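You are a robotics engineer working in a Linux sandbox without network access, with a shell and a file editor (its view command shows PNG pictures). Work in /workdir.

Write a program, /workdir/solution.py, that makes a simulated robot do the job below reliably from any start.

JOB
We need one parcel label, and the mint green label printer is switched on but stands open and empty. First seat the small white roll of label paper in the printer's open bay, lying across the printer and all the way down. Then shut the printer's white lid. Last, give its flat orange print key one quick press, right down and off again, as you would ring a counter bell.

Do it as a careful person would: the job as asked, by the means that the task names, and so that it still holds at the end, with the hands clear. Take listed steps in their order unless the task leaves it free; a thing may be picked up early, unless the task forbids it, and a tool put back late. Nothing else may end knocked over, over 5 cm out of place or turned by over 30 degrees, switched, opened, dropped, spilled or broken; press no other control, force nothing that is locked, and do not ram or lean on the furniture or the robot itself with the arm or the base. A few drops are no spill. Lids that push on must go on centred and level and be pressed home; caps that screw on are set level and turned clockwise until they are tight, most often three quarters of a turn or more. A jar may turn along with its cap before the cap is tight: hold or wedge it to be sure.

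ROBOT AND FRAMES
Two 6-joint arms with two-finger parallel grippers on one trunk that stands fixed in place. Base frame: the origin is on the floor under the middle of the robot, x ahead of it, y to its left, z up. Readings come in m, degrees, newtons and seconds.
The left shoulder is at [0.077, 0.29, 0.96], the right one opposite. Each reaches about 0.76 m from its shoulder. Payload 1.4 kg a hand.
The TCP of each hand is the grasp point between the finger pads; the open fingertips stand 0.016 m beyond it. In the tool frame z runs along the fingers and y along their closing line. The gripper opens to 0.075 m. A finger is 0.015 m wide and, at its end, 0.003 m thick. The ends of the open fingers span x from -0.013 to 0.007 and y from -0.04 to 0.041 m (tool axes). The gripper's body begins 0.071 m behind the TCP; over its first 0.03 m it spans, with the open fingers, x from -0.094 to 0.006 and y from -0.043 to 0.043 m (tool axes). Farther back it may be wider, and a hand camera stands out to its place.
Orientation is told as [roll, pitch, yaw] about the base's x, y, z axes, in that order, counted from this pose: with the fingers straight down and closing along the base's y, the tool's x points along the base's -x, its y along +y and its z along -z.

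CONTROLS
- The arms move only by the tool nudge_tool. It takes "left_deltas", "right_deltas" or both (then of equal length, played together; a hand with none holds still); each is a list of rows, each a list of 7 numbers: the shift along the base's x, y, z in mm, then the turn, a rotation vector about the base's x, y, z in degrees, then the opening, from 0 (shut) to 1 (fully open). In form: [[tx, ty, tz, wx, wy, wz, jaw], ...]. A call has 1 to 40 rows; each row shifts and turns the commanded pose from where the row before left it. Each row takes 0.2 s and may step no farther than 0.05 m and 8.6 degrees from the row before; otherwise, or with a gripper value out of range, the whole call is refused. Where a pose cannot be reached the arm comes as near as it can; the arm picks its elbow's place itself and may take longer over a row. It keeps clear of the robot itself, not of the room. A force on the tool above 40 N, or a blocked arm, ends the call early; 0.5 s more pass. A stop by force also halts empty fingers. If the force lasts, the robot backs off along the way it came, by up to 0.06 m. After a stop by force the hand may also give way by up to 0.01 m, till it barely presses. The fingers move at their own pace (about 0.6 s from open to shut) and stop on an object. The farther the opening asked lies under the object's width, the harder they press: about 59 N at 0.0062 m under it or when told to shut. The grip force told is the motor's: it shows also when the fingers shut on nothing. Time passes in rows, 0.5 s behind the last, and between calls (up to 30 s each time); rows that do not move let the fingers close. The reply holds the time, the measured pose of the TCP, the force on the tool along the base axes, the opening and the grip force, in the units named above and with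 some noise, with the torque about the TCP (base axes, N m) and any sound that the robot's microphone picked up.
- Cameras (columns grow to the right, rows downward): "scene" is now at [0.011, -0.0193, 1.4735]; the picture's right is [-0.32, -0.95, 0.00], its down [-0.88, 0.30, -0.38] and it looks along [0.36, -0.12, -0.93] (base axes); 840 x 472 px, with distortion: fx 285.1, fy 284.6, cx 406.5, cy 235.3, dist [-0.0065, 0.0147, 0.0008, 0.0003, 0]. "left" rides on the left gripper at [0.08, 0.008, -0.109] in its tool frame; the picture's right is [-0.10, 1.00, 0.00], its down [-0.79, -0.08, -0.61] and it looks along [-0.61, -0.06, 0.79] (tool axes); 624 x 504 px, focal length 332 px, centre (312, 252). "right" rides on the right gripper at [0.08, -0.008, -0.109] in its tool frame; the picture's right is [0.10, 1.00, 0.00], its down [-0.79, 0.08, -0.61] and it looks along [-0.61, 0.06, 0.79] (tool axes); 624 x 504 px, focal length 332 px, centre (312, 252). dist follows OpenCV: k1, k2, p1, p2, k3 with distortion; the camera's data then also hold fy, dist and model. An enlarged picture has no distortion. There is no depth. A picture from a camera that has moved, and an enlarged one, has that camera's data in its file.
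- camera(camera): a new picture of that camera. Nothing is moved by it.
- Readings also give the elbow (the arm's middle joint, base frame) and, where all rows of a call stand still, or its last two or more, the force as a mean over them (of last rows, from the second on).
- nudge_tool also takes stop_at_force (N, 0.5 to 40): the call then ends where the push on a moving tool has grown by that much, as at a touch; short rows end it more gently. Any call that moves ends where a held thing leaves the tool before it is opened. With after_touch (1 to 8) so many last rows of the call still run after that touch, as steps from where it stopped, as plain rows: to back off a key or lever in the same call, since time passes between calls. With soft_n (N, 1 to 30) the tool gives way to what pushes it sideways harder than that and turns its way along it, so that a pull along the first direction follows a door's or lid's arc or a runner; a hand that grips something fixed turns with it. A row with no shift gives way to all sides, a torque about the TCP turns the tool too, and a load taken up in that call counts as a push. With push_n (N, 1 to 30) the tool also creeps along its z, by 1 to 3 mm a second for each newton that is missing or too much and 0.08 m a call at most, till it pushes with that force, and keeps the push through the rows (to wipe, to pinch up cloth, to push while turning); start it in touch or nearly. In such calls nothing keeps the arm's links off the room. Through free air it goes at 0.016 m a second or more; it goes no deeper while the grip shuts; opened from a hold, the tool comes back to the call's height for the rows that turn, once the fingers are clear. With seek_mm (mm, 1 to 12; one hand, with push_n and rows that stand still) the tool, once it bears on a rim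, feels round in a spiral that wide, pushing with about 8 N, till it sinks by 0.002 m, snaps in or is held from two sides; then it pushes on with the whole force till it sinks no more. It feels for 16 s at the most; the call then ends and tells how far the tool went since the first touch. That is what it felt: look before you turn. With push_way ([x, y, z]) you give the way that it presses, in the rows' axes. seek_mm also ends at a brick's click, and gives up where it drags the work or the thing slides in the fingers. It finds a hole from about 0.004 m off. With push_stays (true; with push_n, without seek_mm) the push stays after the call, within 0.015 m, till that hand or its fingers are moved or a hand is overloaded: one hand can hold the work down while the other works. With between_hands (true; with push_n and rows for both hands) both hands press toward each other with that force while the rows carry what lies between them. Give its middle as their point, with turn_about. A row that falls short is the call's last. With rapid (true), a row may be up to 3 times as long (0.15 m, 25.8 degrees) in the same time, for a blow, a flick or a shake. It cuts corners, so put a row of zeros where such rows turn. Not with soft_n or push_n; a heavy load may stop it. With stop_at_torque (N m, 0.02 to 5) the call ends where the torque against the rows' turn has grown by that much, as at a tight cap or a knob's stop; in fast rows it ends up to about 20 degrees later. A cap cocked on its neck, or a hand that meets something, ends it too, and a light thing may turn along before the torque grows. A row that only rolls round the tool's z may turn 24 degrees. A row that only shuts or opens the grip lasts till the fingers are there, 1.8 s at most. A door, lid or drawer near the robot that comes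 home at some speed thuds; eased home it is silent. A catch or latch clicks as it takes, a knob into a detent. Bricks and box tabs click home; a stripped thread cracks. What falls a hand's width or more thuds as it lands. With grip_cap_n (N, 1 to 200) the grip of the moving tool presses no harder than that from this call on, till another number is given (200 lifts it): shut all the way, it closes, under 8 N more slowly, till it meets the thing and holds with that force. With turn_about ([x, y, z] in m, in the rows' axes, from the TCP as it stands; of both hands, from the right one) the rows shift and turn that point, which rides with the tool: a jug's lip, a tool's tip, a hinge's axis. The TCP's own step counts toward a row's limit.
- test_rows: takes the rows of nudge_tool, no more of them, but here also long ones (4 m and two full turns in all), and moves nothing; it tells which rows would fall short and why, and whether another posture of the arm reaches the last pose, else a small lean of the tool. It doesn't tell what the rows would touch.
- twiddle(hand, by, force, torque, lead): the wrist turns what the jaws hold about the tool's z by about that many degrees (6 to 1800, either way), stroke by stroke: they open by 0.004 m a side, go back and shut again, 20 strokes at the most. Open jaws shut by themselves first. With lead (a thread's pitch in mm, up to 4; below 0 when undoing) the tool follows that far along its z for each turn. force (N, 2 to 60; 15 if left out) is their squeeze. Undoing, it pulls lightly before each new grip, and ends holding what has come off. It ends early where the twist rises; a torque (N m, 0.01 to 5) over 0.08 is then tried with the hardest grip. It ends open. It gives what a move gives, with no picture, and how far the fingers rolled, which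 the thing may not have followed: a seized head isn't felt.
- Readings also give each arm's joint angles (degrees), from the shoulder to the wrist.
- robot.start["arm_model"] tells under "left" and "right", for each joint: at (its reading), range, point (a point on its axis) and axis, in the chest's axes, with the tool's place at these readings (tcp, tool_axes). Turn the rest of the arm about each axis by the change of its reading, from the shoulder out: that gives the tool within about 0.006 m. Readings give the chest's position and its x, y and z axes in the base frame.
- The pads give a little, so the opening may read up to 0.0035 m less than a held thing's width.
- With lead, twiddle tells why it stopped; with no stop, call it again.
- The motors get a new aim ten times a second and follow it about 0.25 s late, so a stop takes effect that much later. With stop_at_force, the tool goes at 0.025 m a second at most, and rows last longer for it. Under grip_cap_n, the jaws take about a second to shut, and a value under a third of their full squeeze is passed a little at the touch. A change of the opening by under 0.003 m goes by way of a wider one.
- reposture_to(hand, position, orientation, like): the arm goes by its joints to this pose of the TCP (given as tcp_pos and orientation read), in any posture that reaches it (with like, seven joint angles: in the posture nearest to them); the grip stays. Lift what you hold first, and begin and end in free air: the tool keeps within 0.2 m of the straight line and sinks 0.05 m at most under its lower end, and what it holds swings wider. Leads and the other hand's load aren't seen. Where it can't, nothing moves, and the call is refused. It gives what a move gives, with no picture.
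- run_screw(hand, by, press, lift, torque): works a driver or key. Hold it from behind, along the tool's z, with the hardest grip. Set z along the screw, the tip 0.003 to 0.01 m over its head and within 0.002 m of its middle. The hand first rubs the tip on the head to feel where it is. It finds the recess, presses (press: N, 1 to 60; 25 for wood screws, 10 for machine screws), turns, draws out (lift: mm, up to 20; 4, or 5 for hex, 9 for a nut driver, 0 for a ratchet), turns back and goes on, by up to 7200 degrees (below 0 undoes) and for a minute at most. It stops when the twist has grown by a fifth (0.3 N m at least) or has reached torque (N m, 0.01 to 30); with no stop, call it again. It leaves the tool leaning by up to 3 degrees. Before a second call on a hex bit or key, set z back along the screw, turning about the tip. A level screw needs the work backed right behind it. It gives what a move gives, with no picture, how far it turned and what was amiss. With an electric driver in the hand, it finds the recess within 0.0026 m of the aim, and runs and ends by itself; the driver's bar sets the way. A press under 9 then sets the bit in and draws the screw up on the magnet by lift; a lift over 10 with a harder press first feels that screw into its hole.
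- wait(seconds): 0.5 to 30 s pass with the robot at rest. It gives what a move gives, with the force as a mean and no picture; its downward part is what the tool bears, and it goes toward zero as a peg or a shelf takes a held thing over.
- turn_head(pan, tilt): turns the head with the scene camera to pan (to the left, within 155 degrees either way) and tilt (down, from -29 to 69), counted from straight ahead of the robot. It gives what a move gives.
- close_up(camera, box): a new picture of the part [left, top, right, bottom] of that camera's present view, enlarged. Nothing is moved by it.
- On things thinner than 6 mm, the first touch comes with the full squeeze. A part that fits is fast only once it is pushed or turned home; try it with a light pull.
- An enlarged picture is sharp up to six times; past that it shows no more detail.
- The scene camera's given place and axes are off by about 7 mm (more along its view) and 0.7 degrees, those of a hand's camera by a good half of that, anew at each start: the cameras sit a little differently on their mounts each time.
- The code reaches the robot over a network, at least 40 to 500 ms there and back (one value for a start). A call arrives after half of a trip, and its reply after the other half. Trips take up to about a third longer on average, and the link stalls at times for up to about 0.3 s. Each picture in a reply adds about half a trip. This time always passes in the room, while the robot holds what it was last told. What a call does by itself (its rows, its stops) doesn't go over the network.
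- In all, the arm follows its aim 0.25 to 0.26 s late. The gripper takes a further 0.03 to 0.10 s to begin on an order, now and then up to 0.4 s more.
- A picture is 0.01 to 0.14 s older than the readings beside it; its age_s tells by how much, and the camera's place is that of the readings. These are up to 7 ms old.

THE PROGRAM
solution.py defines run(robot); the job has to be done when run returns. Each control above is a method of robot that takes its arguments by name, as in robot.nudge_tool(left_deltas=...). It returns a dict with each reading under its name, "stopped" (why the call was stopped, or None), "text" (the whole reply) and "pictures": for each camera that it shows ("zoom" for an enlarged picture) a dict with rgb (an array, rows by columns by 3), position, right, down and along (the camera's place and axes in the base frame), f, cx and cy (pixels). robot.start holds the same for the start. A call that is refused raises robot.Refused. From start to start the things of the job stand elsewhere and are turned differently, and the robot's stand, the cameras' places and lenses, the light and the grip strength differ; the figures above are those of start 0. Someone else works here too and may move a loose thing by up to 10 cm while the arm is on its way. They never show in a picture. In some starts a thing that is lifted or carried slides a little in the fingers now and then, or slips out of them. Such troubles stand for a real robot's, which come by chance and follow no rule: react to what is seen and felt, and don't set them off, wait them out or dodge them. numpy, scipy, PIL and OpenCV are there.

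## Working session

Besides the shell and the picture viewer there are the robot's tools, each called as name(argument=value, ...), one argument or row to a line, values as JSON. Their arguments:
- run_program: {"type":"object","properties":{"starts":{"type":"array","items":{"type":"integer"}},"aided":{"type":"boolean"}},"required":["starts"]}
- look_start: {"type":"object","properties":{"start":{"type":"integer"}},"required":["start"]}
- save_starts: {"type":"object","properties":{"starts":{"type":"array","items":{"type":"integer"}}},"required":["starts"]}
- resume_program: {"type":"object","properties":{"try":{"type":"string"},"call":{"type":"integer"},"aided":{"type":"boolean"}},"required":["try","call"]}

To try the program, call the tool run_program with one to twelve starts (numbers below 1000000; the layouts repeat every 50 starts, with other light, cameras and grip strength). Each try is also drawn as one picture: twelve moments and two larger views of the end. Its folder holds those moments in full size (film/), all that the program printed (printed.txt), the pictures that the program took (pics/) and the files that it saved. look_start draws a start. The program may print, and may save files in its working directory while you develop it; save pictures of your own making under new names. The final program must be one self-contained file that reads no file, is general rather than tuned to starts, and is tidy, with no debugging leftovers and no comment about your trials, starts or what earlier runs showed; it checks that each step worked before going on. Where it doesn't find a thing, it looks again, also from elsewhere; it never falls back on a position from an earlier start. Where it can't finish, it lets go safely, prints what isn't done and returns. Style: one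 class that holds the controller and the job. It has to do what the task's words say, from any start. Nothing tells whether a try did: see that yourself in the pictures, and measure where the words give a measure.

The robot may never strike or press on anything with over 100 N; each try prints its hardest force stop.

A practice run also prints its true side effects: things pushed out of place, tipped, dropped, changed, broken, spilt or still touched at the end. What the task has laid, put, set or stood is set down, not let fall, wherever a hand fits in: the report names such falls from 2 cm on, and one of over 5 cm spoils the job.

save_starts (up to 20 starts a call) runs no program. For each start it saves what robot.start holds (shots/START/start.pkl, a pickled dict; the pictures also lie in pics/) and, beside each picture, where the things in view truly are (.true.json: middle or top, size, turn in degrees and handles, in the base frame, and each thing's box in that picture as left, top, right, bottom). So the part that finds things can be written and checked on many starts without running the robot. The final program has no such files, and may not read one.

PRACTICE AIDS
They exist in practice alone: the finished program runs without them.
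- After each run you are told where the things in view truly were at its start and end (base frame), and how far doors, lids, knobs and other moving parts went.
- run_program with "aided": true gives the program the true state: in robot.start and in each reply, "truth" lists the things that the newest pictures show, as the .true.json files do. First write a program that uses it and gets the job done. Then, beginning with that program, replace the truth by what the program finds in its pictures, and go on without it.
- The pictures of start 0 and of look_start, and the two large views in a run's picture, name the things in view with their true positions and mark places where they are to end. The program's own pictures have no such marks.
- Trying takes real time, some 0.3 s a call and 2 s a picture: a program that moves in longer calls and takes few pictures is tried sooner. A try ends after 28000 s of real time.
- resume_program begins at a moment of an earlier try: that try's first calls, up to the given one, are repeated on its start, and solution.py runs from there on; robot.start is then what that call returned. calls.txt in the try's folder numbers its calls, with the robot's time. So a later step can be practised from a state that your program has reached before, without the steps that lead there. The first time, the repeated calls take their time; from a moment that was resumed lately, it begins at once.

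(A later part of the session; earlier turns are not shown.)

```bash
cd /workdir; cat p6_job.py
```

```text
# ---------------------------------------------------------------- the job

PARKED = {hand: pose((0.25, 0.44 * side, 1.0), DOWN) for hand, side in SIDES.items()}
HEAD_SLACK = (0.02, 0.02, 0.012, 0.7, 0.7, 5)  # how far a thing may be from where a camera expects it
HAND_SLACK = (0.015, 0.015, 0.012, 4, 4, 5)
STEP_SLACK = (0.003, 0.003, 0.003, 0.4, 0.4, 0.6)  # after a small move of the same hand
LOWEST_SIGHT = 0.075  # a camera below this sees only the printer's side, so the last few centimetres go by the readings
HEAD_TURNS = ((0, 55), (25, 62), (-25, 62))
ROUNDS = 20
GRIP_FORCE = 40
RELAY_COST, HALF_SWEEP_COST = 3, 7  # what it costs to lay the roll down on its way, or to shut the lid in two sweeps
JOINT_LAG = np.array([0.23, 0.7, 0.37, 0.28, 0.34, 0.28])  # how far friction keeps each joint behind its aim
# The rows of the tap, as the aim's height over the key and the newtons by which the soft joints lead beyond it.
TAP_STROKE = [(-0.0005, 0), (-0.002, 1), (-0.0025, 3), (-0.0025, 5.5), (0.005, 0), (0.025, 0)]
TAP_START = 0.0065  # how far over the key it begins


class Setback(Exception):
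    """A step has not gone as planned; it may be tried again."""


def shows_roll(fit):
    return fit.match > 0.7 and fit.count > 45


def required(plan, complaint):
    if not plan.hand:
        raise Setback(complaint)
    return plan


class LabelJob:
    def __init__(self, robot):
        self.robot, self.reading = robot, robot.start
        self.aim = {hand: self.tool(hand) for hand in SIDES}
        self.opening = {hand: FULL_OPENING for hand in SIDES}
        self.mount, self.mount_match = {}, {hand: 0.0 for hand in SIDES}  # each hand's camera in the tool's frame
        self.holder, self.grip = None, None  # the hand that holds the roll, and the roll's pose in its frame
        self.printer, self.lid = None, LID_OPEN  # as last seen, by whichever camera
        self.overview, self.last_look = None, pose()  # the head's picture, and the tool's pose at the last look
        self.tries, self.relays = Counter(), 0  # how often each hand has gone at each work, and the roll was laid down
        self.clicks = 0  # in how many moves a click was heard
        self.in_sight = self.seated = self.latched = self.tapped = False

    def handicaps(self, work, hands=SIDES):
        """A hand costs the more, the more often it has tried this work."""
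        return {hand: self.tries[hand, work] ** 2 / 2 for hand in hands}

    # ------------------------------------------------------------ moving

    def tool(self, hand):
        angles = Rotation.from_euler("xyz", self.reading[f"{hand}_orientation"], degrees=True)
        return pose(self.reading[f"{hand}_tcp_pos"], angles.as_matrix() @ DOWN)

    def rows(self, hand, poses):
        rows = []
        for corner in poses:
            for target in between(self.aim[hand], corner, 0.049, 8.4):
                shift, spin = target[:3, 3] - self.aim[hand][:3, 3], turn_vector(target[:3, :3] @ self.aim[hand][:3, :3].T)
                rows.append([*(shift / MM).tolist(), *spin.tolist(), float(self.opening[hand] / FULL_OPENING)])
                self.aim[hand] = target
        return rows

    def follow(self, hand, poses, **options):
        """Aim the tool at these poses in turn."""
        rows = self.rows(hand, poses)
        for first in range(0, len(rows), 40):
            self.reading = self.robot.nudge_tool(**{f"{hand}_deltas": rows[first:first + 40]}, **options)
            self.clicks += "click" in self.reading["text"]
            if self.reading["stopped"] or "out of reach" in self.reading["text"]:
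                self.aim[hand] = self.tool(hand)
                raise Setback("the arm was stopped on its way")

    def come_to_rest(self, hand):
        for _ in range(4):
            before, self.reading = self.tool(hand), self.robot.wait(seconds=0.5)
            if gap(before, self.tool(hand))[0] < 0.0005:
                break

    def steer(self, hand, poses, free=True):
        """Lead the tool through the poses, each joint aimed ahead by its lag; tells by how much the last is missed.

        In free air the miss shows how the arm sags, which later moves then allow for.
        """
        way = joints_for(hand, np.concatenate([[self.tool(hand)], poses]))
        way[1:] += JOINT_LAG * np.clip(np.diff(way, axis=0) / 0.15, -1, 1)
        way = np.clip(eased(way), JOINT_LOW + 0.5, JOINT_HIGH - 0.5)
        self.follow(hand, tool_at(hand, way))
        if way[-12:, 2].min() < EASY_ELBOW:
            self.come_to_rest(hand)
        here, aim = self.tool(hand), self.aim[hand]
        miss, twist = here[:3, 3] - poses[-1][:3, 3], turn_vector(here[:3, :3] @ poses[-1][:3, :3].T)
        if free:
            self.aim[hand] = pose(aim[:3, 3] + 0.5 * np.clip(miss, -0.008, 0.008), turn(twist, 0.5) @ aim[:3, :3])
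        return miss

    def move(self, hand, target):
        """Move straight to the target through free air."""
        return self.steer(hand, between(self.tool(hand), target, 0.012))

    def ease(self, hand, target):
        """Move slowly to a target at which the hand may meet something."""
        return self.steer(hand, between(self.tool(hand), target, 0.005), free=False)

    def settle(self, hand, target, tolerance):
        """Move straight to the target, and correct until the readings are within the tolerance of it."""
        for _ in range(4):
            if np.linalg.norm(self.move(hand, target) * (1, 1, 0.6)) < tolerance:
                break

    def set_opening(self, hand, opening, **options):
        self.opening[hand] = opening
        self.follow(hand, [self.aim[hand]], **options)

    def outline(self, hand):
        points = hand_points(max(self.opening[hand], self.reading[f"{hand}_opening"]))
        return np.vstack([points, carry(self.grip, ROLL_POINTS)]) if hand == self.holder else points

    def travel(self, hand, goal):
        """Go round the printer to the goal, once the other hand is out of the way."""
        self.withdraw(other for other in SIDES if other != hand and gap(goal, PARKED[hand])[0] > 0.03)
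        corners = route(hand, self.tool(hand), goal, self.outline(hand), self.printer, printer_boxes(self.lid))
        self.steer(hand, joint_way(hand, corners))

    def lift(self, hand, distance=LIFT):
        """Raise the hand as straight up as it can go without a finger brushing what lies between the two."""
        tool = self.tool(hand)
        self.move(hand, shifted(tool, distance * unit(Z - tool[2, 1] * tool[:3, 1])))

    def park_both(self):
        ways = {hand: joint_way(hand, joints_for(hand, np.array([self.aim[hand], PARKED[hand]]))) for hand in SIDES}
        count = max(map(len, ways.values()))
        self.reading = self.robot.nudge_tool(**{
            f"{hand}_deltas": self.rows(hand, list(way) + [way[-1]] * (count - len(way))) for hand, way in ways.items()})

    def withdraw(self, hands=SIDES):
        """Take the hands out of the work and out of the head's view."""
        self.has_roll()
        for hand in hands:
            if gap(self.tool(hand), PARKED[hand])[0] > 0.03:
                height = self.tool(hand)[2, 3] - DESK_HEIGHT
                if height < 0.075:
                    self.lift(hand, min(0.08 - height, LIFT))
                self.travel(hand, PARKED[hand])
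            if hand != self.holder and self.opening[hand] != FULL_OPENING:
                self.set_opening(hand, FULL_OPENING)

    # ------------------------------------------------------------ looking with the head

    def head_views(self, turns=HEAD_TURNS):
        """Pictures of the desk, from one direction of the head after another."""
        for pan, tilt in turns:
            self.reading = self.robot.turn_head(pan=pan, tilt=tilt)
            yield make_view(self.robot.camera(camera="scene")["pictures"]["scene"])

    def zoom(self, view, point, half_height):
        pixel = project(view, point)[0]
        half = half_height * view.focal / np.linalg.norm(point - view.camera[:3, 3]) * np.array([1.6, 1])
        size = np.array(view.clear.shape[::-1])
        box = np.r_[np.clip(pixel - half, 0, size - 20), np.clip(pixel + half, 20, size)]
        return make_view(self.robot.close_up(camera="scene", box=box.round().astype(int).tolist())["pictures"]["zoom"])

    def survey(self):
        """Find the printer, and how far its lid is open."""
        for view in self.head_views():
            known = [] if self.printer is None else [carry(self.printer, np.array([[0.03, 0, 0.04]]))[0]]
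            for place in known + pale_patches(view, DESK_HEIGHT + 0.04, 0.004, 0.08)[:4]:
                close, shape = self.zoom(view, place, 0.15), printer_shape(self.lid)
                guesses = search(close, shape, pose((*place[:2], DESK_HEIGHT)), 0.2, 0.085, np.arange(0, 360, 6))
                fit = best_fit(close, shape, guesses, HEAD_SLACK)
                if fit.match > 0.45:
                    lid = lid_angle(close, fit.pose)
                    fit = refine(close, printer_shape(lid), fit.pose, HEAD_SLACK)
                    if fit.match > 0.65:
                        self.printer, self.lid, self.overview = pose(fit.pose[:3, 3], turn(Z, heading(fit.pose))), lid, view
                        self.last_look = pose()
                        return
        raise Setback("the printer is not to be seen")

    def spot_roll(self, view, enlarge):
        """The roll's pose if it lies on the desk in this picture, or else None."""
        printer = solids(printer_boxes(self.lid), self.printer)
        for place in pale_patches(masked(view, printer, 2), self.printer[2, 3] + ROLL_RADIUS, 0.0004, 0.004)[:5]:
            close = masked(self.zoom(view, place, 0.1) if enlarge else view, printer, 3)
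            guesses = search(close, roll_on_desk, pose(place), 0.06, 0.025, np.arange(0, 180, 8))
            fit = best_fit(close, roll_on_desk, guesses, (0.02, 0.02, 0.003, 0.01, 1, 8))
            if shows_roll(fit):
                return fit.pose
        return None

    # ------------------------------------------------------------ looking with a hand

    def hand_view(self, hand):
        """A picture with the gripper masked. Wide open fingers in it show how the camera sits on its mount."""
        view = make_view(self.robot.camera(camera=hand)["pictures"][hand])
        opening, tool = self.reading[f"{hand}_opening"], self.tool(hand)
        mount = self.mount.setdefault(hand, inverse(tool) @ view.camera)
        if opening > 0.07:
            fit = refine(view._replace(camera=mount), finger_shape(opening), pose(), (0.003,) * 3 + (0.25,) * 3,
                         mount[:3, 3], (24, 16, 8, 4, 3))
            if fit.match > max(self.mount_match[hand], 0.6):
                self.mount[hand], self.mount_match[hand] = inverse(fit.pose) @ mount, fit.match
        return masked(view._replace(camera=tool @ self.mount[hand]), [carry(tool, s) for s in hand_solids(opening)], 3)

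    def see_printer(self, hand, view):
        shape, tool, pivot = printer_shape(self.lid), self.tool(hand), self.tool(hand)[:3, 3]
        roll = tool @ self.grip if hand == self.holder else self.printer @ RESTING_POSES[0]
        view = masked(view, [carry(roll, ROLL_POINTS)], 6)
        fit = refine(view, shape, self.printer, STEP_SLACK if gap(tool, self.last_look)[0] < 0.04 else HAND_SLACK, pivot)
        for rise in (0, 0.018, -0.018):
            if fit.match < 0.68:
                guesses = search(view, shape, shifted(self.printer, rise * Z), 0.15, 0.04, np.arange(-8, 9, 4))
                fit = best_fit(view, shape, [fit.pose] + guesses, HAND_SLACK, pivot)
        self.in_sight = fit.match > 0.55 and fit.count > 80
        if not self.in_sight:
            raise Setback("the printer is not where it was")
        self.printer, self.last_look = fit.pose, tool

    def look(self, hand):
        """Measure where the printer is, and the roll if the hand holds it."""
        view = self.hand_view(hand)
        if (inverse(self.printer) @ view.camera)[2, 3] > LOWEST_SIGHT or gap(self.tool(hand), self.last_look)[0] > 0.08:
            self.see_printer(hand, view)
        if hand == self.holder:
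            self.see_grip(hand, view)
        return view

    def sight_printer(self, hand, tool):
        """Look at the printer from a safe distance, with the hand held about as at this pose."""
        self.travel(hand, standoff(hand, tool, self.outline(hand), self.printer, self.lid))
        self.look(hand)

    def peer_at(self, point):
        """A hand's picture from above of a point in the printer's frame, or None if that is out of reach."""
        work = tuple(point)
        plan = best_plan(plan_look, self.handicaps(work), carry(self.printer, point[None])[0], self.printer, self.lid)
        if not plan.hand:
            return None
        self.tries[plan.hand, work] += 1
        self.travel(plan.hand, plan.pose)
        return self.look(plan.hand)

    def see_roll(self, view, guess):
        """The pose of the roll that lies on the desk near the guess."""
        guess = pose(guess[:3, 3], turn(Z, heading(guess)))
        guesses = search(view, roll_on_desk, guess, 0.06, 0.04, np.arange(-12, 13, 6))
        fit = best_fit(view, roll_on_desk, guesses, (0.02, 0.02, 0.01, 0.01, 4, 8))
        if fit.match < 0.65:
            raise Setback("the roll is not where it was")
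        return fit.pose

    def see_roll_in_bay(self, view):
        """The roll's pose if it lies in the bay in any way, or else None; notes whether it is seated."""
        shape, slack = roll_by_printer(self.printer, self.lid), (0.004, 0.004, 0.002, 0.01, 5, 6)
        fit = best_fit(view, shape, self.printer @ RESTING_POSES, slack)
        there = fit.match > 0.7 and fit.count > 32 and is_white(view, self.printer, self.lid, fit.pose)
        self.seated = there and is_seated(inverse(self.printer) @ fit.pose)
        return fit.pose if there else None

    def has_roll(self):
        """Whether the fingers still span the roll; what they hold in any other way they let go of."""
        if self.holder and not -0.008 < self.reading[f"{self.holder}_opening"] - width(self.grip) < 0.003:
            hand, self.holder = self.holder, None
            self.set_opening(hand, min(self.reading[f"{hand}_opening"] + 0.008, FULL_OPENING))
        return self.holder is not None

    def see_grip(self, hand, view):
        """Measure how the roll sits in the fingers, where it may have slid; tells whether it showed."""
        if not self.has_roll():
            raise Setback("the roll is not between the fingers")
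        tool, view = self.tool(hand), view._replace(clear=np.ones_like(view.clear))
        shape = roll_by_printer(self.printer, self.lid)
        sideways, tilting = (Y, 0 * Y) if by_ends(self.grip) else (X, Y)  # the ways in which the fingers let it slide
        slack = np.r_[0.003 * (sideways + Z), 4 * tilting]
        least = (0.0007, 0.0007, 0.0007, 0.01, 1.5, 1.5)
        fit = refine(view, shape, tool @ self.grip, np.maximum(slack, least))
        for shifts, tilts in (((-0.007, 0, 0.007), (-20, 0, 20)), ((-0.02, -0.01, 0, 0.01, 0.02), (-40, -15, 15, 40))):
            if fit.match < 0.8:
                shift, down, tilt = combinations(shifts, (-0.005, 0, 0.006, 0.012), tilts if tilting.any() else [0])
                slid = pose(np.outer(shift, sideways) + np.outer(down, Z), turn(tilting, tilt))
                other = best_fit(view, shape, [fit.pose, *(tool @ self.grip @ slid)], np.maximum(2.6 * slack, least))
                fit = other if other.count > 1.15 * fit.count and other.match > fit.match else fit
        if shows_roll(fit):
            self.grip = inverse(tool) @ fit.pose
        return shows_roll(fit)

    # ------------------------------------------------------------ the roll

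    def find_roll(self):
        """Look for the roll on the desk, in the bay, behind the printer and off to the sides."""
        roll = self.spot_roll(self.overview, enlarge=True)
        if roll is None:
            roll = self.see_roll_in_bay(self.zoom(self.overview, carry(self.printer, SEAT[None])[0], 0.15))
        behind = turn(Z, (0, 60, -60)) @ (self.printer[:3, :3].T @ unit(self.printer[:3, 3] * (1, 1, 0)))
        for point in (SEAT, *(0.03 * X + 0.11 * behind)):
            view = self.peer_at(point) if roll is None else None
            if view is not None:
                roll = self.see_roll_in_bay(view) if point is SEAT else None
                roll = self.spot_roll(view, enlarge=False) if roll is None else roll
        if roll is None:
            self.withdraw()
            rolls = (self.spot_roll(view, enlarge=True) for view in self.head_views(HEAD_TURNS[::-1]))
            roll = next((roll for roll in rolls if roll is not None), None)
        if roll is None:
            raise Setback("the roll is not to be seen")
        return roll

    def cost_of_pick(self, hand, style, roll):
        """What a pick costs if things prove a little farther off than they seem."""
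        farther = -0.012 * inward(hand, roll)
        plan = plan_pick(hand, style, shifted(roll, farther), shifted(self.printer, farther), self.lid)
        return plan.cost + self.handicaps(style)[hand]

    def load_roll(self):
        """Bring the roll into the bay, or else nearer to it if no hand can both take it and seat it."""
        seatings = {(hand, style): plan_seating(hand, GRIPS[style][0], self.printer).cost for hand in SIDES for style in GRIPS}
        takers = sorted((way for way in seatings if seatings[way] < np.inf), key=seatings.get)
        if not takers:
            raise Setback("the bay is out of reach")
        bearable = seatings[takers[0]] + RELAY_COST * (1 + self.relays) ** 2
        if not self.holder:
            roll = self.find_roll()
            if self.seated:
                return
            picks = {way: self.cost_of_pick(*way, roll) for way in seatings}
            way = min(seatings, key=lambda way: picks[way] + seatings[way])
            if seatings[way] > bearable or picks[way] > min(picks.values()) + RELAY_COST * (2 + self.relays):
                way = min(picks, key=lambda way: picks[way] + list(GRIPS).index(way[1]) / 8)
            self.tries[way] += 1
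            self.pick(*way, roll)
        if plan_seating(self.holder, self.grip, self.printer).cost < bearable + 2:
            self.seat(self.holder)
        else:
            self.relays += 1
            self.lay_down(*takers[(self.relays - 1) % len(takers)])

    def pick(self, hand, style, roll):
        def planned(like=None):
            return required(plan_pick(hand, style, roll, self.printer, self.lid, like), "the roll cannot be grasped where it lies")

        from_bay = in_bay(roll, self.printer)
        self.travel(hand, backed(planned().pose, PICK_LOOKS)[0])
        for distance in (PICK_LOOKS[1], 0):
            if from_bay:
                roll = self.see_roll_in_bay(self.look(hand))
                if roll is None or self.seated:
                    raise Setback("the roll does not lie as it seemed to")
            else:
                before, roll = roll, self.see_roll(self.hand_view(hand), roll)
                if gap(before, roll)[0] < 0.025:  # no more than the cameras differ by, so it holds for the printer too
                    self.printer = shifted(self.printer, roll[:3, 3] - before[:3, 3])
            plan = planned(like=self.tool(hand))
            self.opening[hand] = pick_opening(plan.grip, roll, self.printer)
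            self.settle(hand, backed(plan.pose, [distance])[0], 0.0025)
        self.set_opening(hand, 0, grip_cap_n=GRIP_FORCE)
        self.holder, self.grip = hand, plan.grip
        if not self.has_roll():
            raise Setback("the fingers have missed the roll")
        self.lift(hand)
        if not self.see_grip(hand, self.hand_view(hand)):
            self.ease(hand, plan.pose)
            self.let_go(hand)
            raise Setback("the roll sits badly in the fingers")

    def let_go(self, hand):
        self.holder = None
        self.set_opening(hand, width(self.grip) + RELEASE_PLAY)
        self.lift(hand)

    def lay_down(self, taker, style):
        """Set the roll on the desk, where the taker can grasp it in this style."""
        hand, spots = self.holder, free_spots(self.overview, self.printer[2, 3])
        plan = required(plan_laying(hand, self.grip, spots, taker, style, self.printer, self.lid),
                        "there is no place to lay the roll")
        self.travel(hand, shifted(plan.pose, 0.03 * Z) @ inverse(self.grip))
        self.see_grip(hand, self.hand_view(hand))
        for height in np.arange(0.008, -0.035, -0.007):
            if self.ease(hand, shifted(plan.pose, height * Z) @ inverse(self.grip))[2] > 0.006:
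                break
        self.let_go(hand)

    def put_aside(self):
        if self.has_roll():
            self.lay_down(self.holder, 10)

    def seat(self, hand):
        def above(height):
            return self.printer @ shifted(plan.pose, height * Z + aside * Y) @ inverse(self.grip)

        def offset():
            self.look(hand)
            return (inverse(self.printer) @ self.tool(hand) @ self.grip - plan.pose)[:3, 3]

        plan, aside = required(plan_seating(hand, self.grip, self.printer), "the bay is out of reach"), 0.0
        self.sight_printer(hand, above(SEAT_LOOKS[0]))
        plan = required(plan_seating(hand, self.grip, self.printer), "the bay is out of reach")
        hover, entry = np.maximum(np.array([SEAT_LOOKS[1], ENTRY]) - (plan.pose[2, 3] - SEAT[2]), 0)
        self.travel(hand, above(hover + 0.02))
        for _ in range(4):
            if (np.abs(offset() - hover * Z) < (0.003, 0.0015, 0.004)).all():
                break
            self.move(hand, above(hover))
        for deeper in np.arange(6) * 0.001:  # a roll that rests on a guide slides off it toward the middle
            self.ease(hand, above(entry - deeper))
            off = offset()
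            if off[2] < entry + 0.004 and abs(off[1]) < (0.0045 if entry else 0.002):
                break
            aside -= np.clip(0.5 * off[1], -0.002, 0.002)
        else:
            self.move(hand, above(hover + 0.02))
            raise Setback("the roll does not go in between its guides")
        aside = 0.0
        if entry:
            self.ease(hand, above(-0.001))
        self.let_go(hand)
        self.see_roll_in_bay(self.look(hand))

    # ------------------------------------------------------------ the lid and the key

    def plan_sweep(self, hands):
        """A sweep that shuts the lid, or one that brings it half way where the whole is much harder."""
        hands = self.handicaps("lid", hands)
        whole = best_plan(plan_push, hands, self.printer, self.lid, 0)
        if self.lid > 70 and whole.cost > HALF_SWEEP_COST:
            half = best_plan(plan_push, hands, self.printer, self.lid, 50, limit=min(whole.cost - HALF_SWEEP_COST, 40))
            whole = half if half.hand else whole
        return required(whole, "the lid is out of reach")

    def shut_lid(self):
        plan = self.plan_sweep(SIDES)
        hand = plan.hand
        self.tries[hand, "lid"] += 1
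        self.sight_printer(hand, self.printer @ tip_at((0.02, 0, 0.1), plan.pose[0, :3, :3]))
        plan = self.plan_sweep([hand])
        way = self.printer @ np.concatenate([plan.pose, [shifted(plan.pose[-1], -0.004 * Z)]])
        self.set_opening(hand, 0)
        self.travel(hand, way[0])
        self.move(hand, way[1])
        self.lid = lid_limit(carry(plan.pose[-1], hand_points(0))).clip(0, self.lid)
        steps, clicks = [0.01] * (len(way) - 4) + [0.005] * 2, self.clicks
        self.steer(hand, np.concatenate([between(*leg) for leg in zip(way[1:], way[2:], steps)]), free=False)
        self.latched = self.latched or self.clicks > clicks
        self.lift(hand)

    def tap_key(self):
        def above(height):
            return self.printer @ shifted(plan.pose, height * Z)

        plan = required(best_plan(plan_tap, self.handicaps("key"), self.printer), "the print key is out of reach")
        hand = plan.hand
        self.tries[hand, "key"] += 1
        self.sight_printer(hand, above(TAP_LOOKS[0]))
        plan = required(plan_tap(hand, self.printer), "the print key is out of reach")
        self.set_opening(hand, 0)
        self.travel(hand, above(TAP_LOOKS[0]))
        self.look(hand)
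        for _ in range(4):
            self.move(hand, above(2 * TAP_LOOKS[1]))
            self.move(hand, above(TAP_LOOKS[1]))
            self.look(hand)
            if np.linalg.norm((inverse(self.printer) @ self.tool(hand) - plan.pose)[:2, 3]) < 0.004:
                break
        else:
            raise Setback("the fingers do not come to rest over the print key")
        self.tapped, clicks = True, self.clicks  # the key is not pressed again, unless it is sure to have been missed
        self.attempt(lambda: self.strike_key(hand))
        self.move(hand, above(TAP_LOOKS[0]))
        label = self.see_label(hand)
        if label is False and self.clicks == clicks:
            self.tapped = False
            raise Setback("the print key has not gone down")
        if not label:
            print("The print key was pressed, but no label is to be seen on the tray.")

    def strike_key(self, hand):
        """Creep up to the key, then press it down and come off it again in one call."""
        def height():
            return max(carry(inverse(self.printer) @ self.tool(hand), hand_points(0))[:, 2].min() - KEY[2], 0)

        def play(stroke, drop=0.0):
            heights, forces = np.transpose(stroke)
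            leads = np.outer(forces, np.degrees(levers(hand, self.tool(hand)) / JOINT_STIFFNESS))
            self.follow(hand, tool_at(hand, joints_for(hand, lifted(self.aim[hand], heights - drop)) + leads))

        for _ in range(4):
            if height() > TAP_START + 0.002:
                play([(max(TAP_START - height(), -0.004), 0)])
        play([(height() / 2, 0)] + TAP_STROKE, height())

    def see_label(self, hand):
        """Whether a label has come out on the tray, or None if that cannot be seen."""
        self.reading = self.robot.wait(seconds=3)
        label = shows_label(self.look(hand), self.printer)
        view = self.peer_at(TRAY) if label is None else None
        return label if view is None else shows_label(view, self.printer)

    # ------------------------------------------------------------ the whole

    def left_to_do(self):
        steps = ((self.seated, "seat the roll", self.load_roll),
                 (self.lid < (4 if self.latched else 1.5), "shut the lid", self.shut_lid),
                 (self.tapped, "press the print key", self.tap_key))
        return [(name, step) for done, name, step in steps if not done]

    def attempt(self, step):
        try:
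            step()
        except (Setback, self.robot.Refused) as setback:
            print(f"Setback: {setback}.")

    def next_step(self):
        if not self.in_sight:
            self.attempt(self.put_aside)
        if not (self.has_roll() and self.in_sight):
            self.withdraw()
            self.survey()
        for _, step in self.left_to_do()[:1]:
            step()

    def run(self):
        self.park_both()
        for _ in range(ROUNDS):
            if not self.tapped:
                self.attempt(self.next_step)
        self.attempt(self.put_aside)
        self.attempt(self.withdraw)
        for name, _ in self.left_to_do():
            print(f"Not done: {name}.")


def run(robot):
    LabelJob(robot).run()
```

```bash
cd /workdir; cat p1_geo.py p2_shapes.py p4_arm.py
```

```text
"""Load a label roll into a label printer, shut its lid and tap its print key.

Lengths are in metres (shape tables in millimetres) and angles in degrees. A pose is a 4 x 4 matrix.
The printer's frame lies on the desk under the middle of the bay, x toward the output tray, z up.
The roll's frame lies in its middle, x along its axis.
"""
from collections import Counter, namedtuple

import cv2
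import numpy as np
from scipy.spatial.transform import Rotation

MM = 0.001
X, Y, Z = np.eye(3)
DOWN = np.diag([-1.0, 1.0, -1.0])  # the tool's axes with the fingers straight down


# ---------------------------------------------------------------- geometry

def turn(axis, degrees):
    vectors = np.multiply.outer(degrees, axis)
    return Rotation.from_rotvec(vectors.reshape(-1, 3), degrees=True).as_matrix().reshape(vectors.shape + (3,))


def turn_vector(rotation):
    return Rotation.from_matrix(rotation).as_rotvec(degrees=True)


def pose(position=(0, 0, 0), rotation=np.eye(3)):
    position, rotation = np.asarray(position, float), np.asarray(rotation, float)
    result = np.zeros(np.broadcast_shapes(position.shape[:-1], rotation.shape[:-2]) + (4, 4))
    result[..., :3, :3], result[..., :3, 3], result[..., 3, 3] = rotation, position, 1
    return result


def inverse(frame):
    return np.linalg.inv(frame)


def carry(frame, points):
    """Points given in a frame, as seen from outside it."""
    return points @ np.swapaxes(frame[..., :3, :3], -1, -2) + frame[..., None, :3, 3]


def shifted(frame, shift):
    return pose(frame[..., :3, 3] + shift, frame[..., :3, :3])


def unit(vectors):
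    return vectors / (np.linalg.norm(vectors, axis=-1, keepdims=True) + 1e-12)


def heading(frame):
    return np.degrees(np.arctan2(frame[1, 0], frame[0, 0]))


def gap(a, b):
    """Distance and angle between two poses."""
    return np.linalg.norm(a[:3, 3] - b[:3, 3]), np.linalg.norm(turn_vector(a[:3, :3] @ b[:3, :3].T))


def combinations(*choices):
    return [axis.ravel() for axis in np.meshgrid(*choices, indexing="ij")]


def between(a, b, step=0.03, degrees=7.0):
    """Poses on the straight way from a to b, b included."""
    distance, angle = gap(a, b)
    count = int(np.ceil(max(distance / step, angle / degrees, 1e-6)))
    share = np.arange(1, count + 1) / count
    spin = turn_vector(b[:3, :3] @ a[:3, :3].T)
    return pose(a[:3, 3] + np.outer(share, b[:3, 3] - a[:3, 3]), turn(spin, share) @ a[:3, :3])


# ---------------------------------------------------------------- shapes

WOOD, MINT, WHITE = (125, 85, 55), (180, 210, 190), (225, 220, 212)
ORANGE, GREY, BLACK = (235, 140, 110), (85, 85, 90), (35, 35, 35)

DESK_HEIGHT = 0.75
ROLL_RADIUS, ROLL_HALF_LENGTH, CORE_RADIUS = 0.016, 0.026, 0.0059
HINGE = np.array([-44, 0, 54]) * MM
LID_OPEN = 105.0

# Boxes as x from, x to, y from, y to, z from, z to, edge radius, colour.
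BODY_BOXES = [
    (-43, 107, -50, 50, 1.5, 12, 2, MINT),  # base
    (37, 107, -50, 50, 12, 58, 3, MINT),  # print head
    (-43, 37, 45, 50, 12, 48, 1, MINT),  # walls of the bay
    (-43, 37, -50, -45, 12, 48, 1, MINT),
    (-43, -39, -45, 45, 12, 48, 1, MINT),
    (-28, 28, 29, 33, 12, 36, 1, WHITE),  # guides for the roll's ends
    (-28, 28, -33, -29, 12, 36, 1, WHITE),
    (12, 16, -29, 29, 12, 15, 0.5, WHITE),  # rails on the bay's floor
    (-16, -12, -29, 29, 12, 15, 0.5, WHITE),
    (66, 88, 17, 39, 60, 66.5, 2, ORANGE),  # print key
    (56, 68, -18, -6, 58, 68, 2, GREY),  # power switch
    (107, 157, -36, 36, 1.5, 5, 0.5, WHITE),  # output tray
    (156, 160, -36, 36, 1.5, 8.5, 1, WHITE),
]
LID_BOXES = [(1.5, 80.5, -50, 50, -5, 0, 1.5, WHITE), (73, 78.5, -15, 15, 0, 16, 1.5, WHITE)]  # plate and tab

# A finger in the tool's frame, y counted from its pad: its outline as the hand's camera sees it,
# and its cross sections as z, x from, x to, thickness.
FINGER_OUTLINE = np.array([
    (-43.8, 1.4, -30), (-34.9, 0.8, -20), (-17.5, -0.3, 0), (-10.4, -0.3, 8), (-4.8, 0, 16), (4.2, 0, 16),
    (7.3, 1.5, 16), (7.9, 4, 0), (7.2, 6.2, -10), (8.4, 8.6, -20), (8.4, 17.1, -40)]) * MM
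FINGER_SECTIONS = np.array([
    (-71, -90, 8, 27), (-60, -82, 8, 26), (-40, -52, 8, 17), (-20, -35, 8, 8.6), (0, -17.5, 8, 4), (16, -4.5, 7, 2.5)]) * MM
FINGERTIP = np.array([1.5, 0, 16]) * MM
HAND_CAMERA = np.array([80, 0, -109]) * MM
FULL_OPENING = 0.075

Boxes = namedtuple("Boxes", "frames halves radii colours")


def lid_frame(angle):
    return pose(HINGE, turn(-Y, angle))


def printer_boxes(lid_angle, backing=0.0):
    """The printer with its lid at this angle (None: no lid), the lid made thicker at its back by backing."""
    rows = [(pose(), box) for box in BODY_BOXES]
    if lid_angle is not None:
        rows += [(lid_frame(lid_angle), box[:5] + (box[5] + backing / MM,) + box[6:]) for box in LID_BOXES]
    spans = np.array([box[:6] for _, box in rows], float).reshape(-1, 3, 2) * MM
    frames = np.array([frame for frame, _ in rows]) @ pose(spans.mean(2))
    return Boxes(frames, np.diff(spans)[..., 0] / 2, np.array([box[6] for _, box in rows]) * MM,
                 np.array([box[7] for _, box in rows], float))


def cast(boxes, eye, rays):
    """For each ray: the distance to the first box that it meets (or inf), that box and the face's normal."""
    axes = boxes.frames[:, :3, :3]
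    start = np.einsum("bi,bij->bj", eye - boxes.frames[:, :3, 3], axes)
    way = rays @ axes + 1e-12
    middle, spread = -start[:, None] / way, boxes.halves[:, None] / np.abs(way)
    enter, leave = middle - spread, (middle + spread).min(2)
    reach = enter.max(2)
    reach[(reach > leave) | (reach < 0)] = np.inf
    box, ray = reach.argmin(0), np.arange(len(rays))
    face = enter[box, ray].argmax(1)
    return reach[box, ray], box, -np.sign(way[box, ray, face])[:, None] * axes[box, :, face]


def distance_to(boxes, points):
    """Signed distance of each point from the nearest box."""
    axes = boxes.frames[:, :3, :3].astype(np.float32)
    local = (points - boxes.frames[:, None, :3, 3]).astype(np.float32) @ axes
    beyond = np.abs(local) - (boxes.halves - boxes.radii[:, None])[:, None].astype(np.float32)
    outside = np.sqrt((np.maximum(beyond, 0) ** 2).sum(2))
    return (outside + np.minimum(beyond.max(2), 0) - boxes.radii[:, None]).min(0)


def solids(boxes, frame):
    """The corners of each box, for a printer at this pose."""
    signs = np.column_stack(combinations(*[(-1, 1)] * 3))
    return carry(frame @ boxes.frames, signs * boxes.halves[:, None])


def shell(low, high, spacing):
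    """Points on the faces of a box given in millimetres."""
    ticks = [np.linspace(a, b, int(np.ceil((b - a) / spacing)) + 1) for a, b in zip(low, high)]
    grid = np.stack(np.meshgrid(*ticks), -1).reshape(-1, 3)
    return grid[((grid == low) | (grid == high)).any(1)] * MM


def tube(centre, axis, radius, half_length, rings):
    """Points on a cylinder's mantle."""
    ring = turn(axis, np.arange(0, 360, 22.5)) @ (radius * Y)
    return (centre + ring + np.linspace(-half_length, half_length, rings)[:, None, None] * axis).reshape(-1, 3)


ROLL_POINTS = tube(np.zeros(3), X, ROLL_RADIUS, ROLL_HALF_LENGTH, 5)


def finger_slices(opening, side):
    """A finger as cross sections of points, from its root to its end."""
    slices = []
    for z in np.r_[-71:-20:8.5, -20:17:4.5] * MM:
        low, high, thickness = (np.interp(z, FINGER_SECTIONS[:, 0], column) for column in FINGER_SECTIONS.T[1:])
        xs = np.linspace(low, high, int((high - low) / 0.01) + 2)
        slices.append(np.array([(x, opening / 2 + thickness, z) for x in xs] + [(x, opening / 2, z) for x in (low, high)])
                      * (1, side, 1))
    return slices


def hand_points(opening):
    """Points on the fingers, the gripper's body, the wrist and the hand's camera, in the tool's frame."""
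    fingers = finger_slices(opening, 1) + finger_slices(opening, -1)
    return np.vstack(fingers + [
        shell((-94, -43, -95), (6, 43, -71), 15), shell((62, -26, -140), (108, 26, -92), 25),
        shell((-10, -8, -130), (62, 8, -115), 18), tube(np.array([-44, 0, -130]) * MM, Z, 0.031, 0.025, 3),
        tube(np.array([-44, 0, -220]) * MM, Z, 0.055, 0.05, 4)])


def hand_solids(opening):
    """Convex pieces of the gripper that its own camera sees."""
    solids = [shell((-94, -50, -90), (4, 50, -68), 200)]
    for side in (1, -1):
        slices = finger_slices(opening, side)
        solids += [np.vstack(pair) for pair in zip(slices, slices[1:])]
    return solids


# ---------------------------------------------------------------- arms

SIDES = {"left": 1, "right": -1}
JOINT_LOW = np.array([-148, -88, 14, -88, 2, -118.0])  # the elbow is straight at 14 degrees
JOINT_HIGH = np.array([173, 118, 175, 88, 178, 118.0])
EASY_ELBOW = 42  # with a straighter elbow the arm sways for a while after each move
SHOULDER_OFFSET, UPPER_ARM, WRIST_LINK = 0.02, 0.264, 0.074
FOREARM, FOREARM_KINK = np.hypot(0.245, 0.06), np.arctan2(0.06, 0.245)
WRIST_TO_TCP = np.array([0.044, 0, 0.1663])
JOINT_STIFFNESS = np.array([80, 80, 80, 10, 10, 10])  # N m per radian


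def arm_base(hand):
    return np.array([0.06, 0.3 * SIDES[hand], 0.96])


def inward(hand, tools):
    """The level direction from the tool toward its arm's base."""
    return unit((arm_base(hand) - tools[..., :3, 3]) * (1, 1, 0))


def joints_for(hand, tools):
    """The six joint angles for poses of the tool; a pose too far away gets a straight elbow."""
    x, z = tools[..., :3, 0], tools[..., :3, 2]
    wrist = tools[..., :3, 3] - tools[..., :3, :3] @ WRIST_TO_TCP - arm_base(hand)
    swing = np.arctan2(wrist[..., 1], wrist[..., 0])
    cos, sin = np.cos(swing), np.sin(swing)
    pitch = np.arctan2(z[..., 0] * cos + z[..., 1] * sin, -z[..., 2])
    out = np.hypot(wrist[..., 0], wrist[..., 1]) - SHOULDER_OFFSET - WRIST_LINK * np.sin(pitch)
    up = wrist[..., 2] + WRIST_LINK * np.cos(pitch)
    bend = np.arccos(np.clip((out ** 2 + up ** 2 - UPPER_ARM ** 2 - FOREARM ** 2) / (2 * UPPER_ARM * FOREARM), -1, 1))
    shoulder = np.arctan2(out, up) - np.arctan2(FOREARM * np.sin(bend), UPPER_ARM + FOREARM * np.cos(bend))
    elbow = bend + FOREARM_KINK
    back = -np.stack([np.cos(pitch) * cos, np.cos(pitch) * sin, np.sin(pitch)], -1)
    roll = np.arctan2((np.cross(back, x) * z).sum(-1), (back * x).sum(-1))
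    sideways = np.arcsin(np.clip(z[..., 1] * cos - z[..., 0] * sin, -1, 1))
    side = SIDES[hand]
    return np.degrees(np.stack([-side * swing, shoulder, elbow, np.pi - pitch - shoulder - elbow,
                                np.pi / 2 + side * sideways, -side * roll], -1))


def tool_at(hand, joints):
    """The tool's poses for rows of joint angles."""
    side = SIDES[hand]
    swing, shoulder, elbow, flex, sideways, roll = np.moveaxis(np.asarray(joints, float), -1, 0)
    chain = pose(arm_base(hand), turn(Z, -side * swing))
    chain = chain @ pose(SHOULDER_OFFSET * X, turn(Y, shoulder)) @ pose(UPPER_ARM * Z, turn(Y, elbow - 90))
    chain = chain @ pose((0.245, 0, 0.06), turn(Y, flex - 90)) @ pose(-WRIST_LINK * Z, turn(X, side * (sideways - 90)))
    return chain @ pose(rotation=turn(Z, side * roll) @ DOWN) @ pose(WRIST_TO_TCP)


def levers(hand, tools):
    """How far the fingertips sink for each radian that a joint turns."""
    nudged = tool_at(hand, joints_for(hand, tools)[..., None, :] + np.vstack([np.zeros(6), 0.1 * np.eye(6)]))
    heights = carry(nudged, FINGERTIP[None])[..., 0, 2]
    return (heights[..., :1] - heights[..., 1:]) / np.radians(0.1)


def joint_room(hand, tools):
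    """How many degrees the nearest joint is from its end; an almost straight elbow counts as near it."""
    joints = joints_for(hand, tools)
    room = np.minimum(joints - JOINT_LOW, JOINT_HIGH - joints)
    room[..., 2] = np.minimum((joints[..., 2] - JOINT_LOW[2] - 8) * 0.35, JOINT_HIGH[2] - joints[..., 2])
    return room.min(-1)


def stretch(joints):
    """By how many degrees the elbow is straighter than is easy."""
    return np.maximum(EASY_ELBOW - joints[..., 2], 0)


def strain(hand, tools):
    """The cost of holding each series of poses (last axis but two): lean and nearness to the joints' ends."""
    room = joint_room(hand, tools).min(-1)
    lean = np.degrees(np.arccos(np.clip(-tools[..., 2, 2], -1, 1))).max(-1)
    return np.where(room < 1, np.inf, (lean / 30) ** 2 + (np.maximum(11 - room, 0) / 4) ** 2)


def clearance(tools, points, printer, boxes):
    """For each pose of the tool: the least distance of its points from the printer, and from the desk."""
    local = carry(inverse(printer) @ tools, points)
    near = (np.abs(local - (0.04, 0, 0)) < (0.16, 0.09, 0.175)).all(-1)
    distance = np.full(near.shape, 0.04)
    if near.any():
        distance[near] = np.minimum(distance_to(boxes, local[near]), 0.04)
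    return distance.min(-1), local[..., 2].min(-1)


def tightness(distance, least, ample):
    """A cost that is zero at an ample distance, 6 at the least distance and infinite below it."""
    return np.where(distance < least, np.inf, 6 * (np.maximum(ample - distance, 0) / (ample - least)) ** 2)


def cheapest(costs, further_costs, limit=np.inf, batch=16, patience=None):
    """Index and size of the least sum of costs and further_costs(indices), which is asked as seldom as can be."""
    order, best = np.argsort(costs)[:patience], (None, limit)
    for first in range(0, len(order), batch):
        chosen = order[first:first + batch]
        chosen = chosen[costs[chosen] < best[1]]
        if not len(chosen):
            break
        totals = costs[chosen] + further_costs(chosen)
        if totals.min() < best[1]:
            best = chosen[totals.argmin()], totals.min()
    return best if best[0] is not None else (None, np.inf)


def joint_way(hand, corners, step=0.04):
    """Poses along straight joint moves through the corners, each within one row of the one before."""
    poses = []
    for a, b in zip(corners, corners[1:]):
        fine = tool_at(hand, np.linspace(a, b, 9))
        distance, angle = np.max([gap(p, q) for p, q in zip(fine, fine[1:])], 0) * 8
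        count = int(np.ceil(max(distance / step, angle / 7.5, 1e-6)))
        poses.append(tool_at(hand, np.linspace(a, b, count + 1)[1:]))
    return np.concatenate(poses)


def eased(way):
    """Rows of joint angles from the first one on, in smaller steps where the elbow is almost straight."""
    pace = np.interp(np.minimum(way[1:, 2], way[:-1, 2]), (30, 50), (0.8, 12))
    counts = np.ceil(np.abs(np.diff(way[:, 2])) / pace + 1e-6).astype(int)
    return np.vstack([np.linspace(a, b, count + 1)[1:] for a, b, count in zip(way, way[1:], counts)])


def route(hand, start, goal, points, printer, boxes):
    """A way through free air: straight in the joints, or over points above the two ends."""
    def raised(tool):
        shifts = [up * Z + back * inward(hand, tool) for up, back in
                  ((0, 0), (0.03, 0), (0.06, 0), (0.1, 0), (0.05, 0.04), (0.1, 0.06), (0.15, 0.05), (0.15, 0.12))]
        joints = joints_for(hand, shifted(tool, np.array(shifts + [-0.05 * tool[:3, 2], -0.1 * tool[:3, 2]])))
        by_shoulder = joints[0] - np.outer((5, 10), np.eye(6)[1])
        return np.clip(np.vstack([joints, by_shoulder]), JOINT_LOW + 2, JOINT_HIGH - 2)

    def free(tools):
        return np.minimum(*clearance(tools, points, printer, boxes))

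    firsts, lasts = raised(start), raised(goal)
    corners = np.array([[firsts[0], a, b, lasts[0]] for a in firsts for b in lasts])
    lengths = np.linalg.norm(np.diff(tool_at(hand, corners)[..., :3, 3], axis=1), axis=2).sum(1)
    at_start, at_goal = free(np.array([start, goal]))

    def crowding(chosen):
        way = joint_way(hand, corners[chosen[0]], 0.015)
        wanted = np.minimum(at_start + 0.3 * np.linalg.norm(way[:, :3, 3] - start[:3, 3], axis=1),
                            at_goal + 0.3 * np.linalg.norm(way[:, :3, 3] - goal[:3, 3], axis=1))
        return np.array([40 * max((np.minimum(wanted - 0.003, 0.035) - free(way)).max(), 0)])

    return corners[cheapest(lengths + (stretch(corners).max(1) / 25) ** 2, crowding, batch=1)[0]]
```

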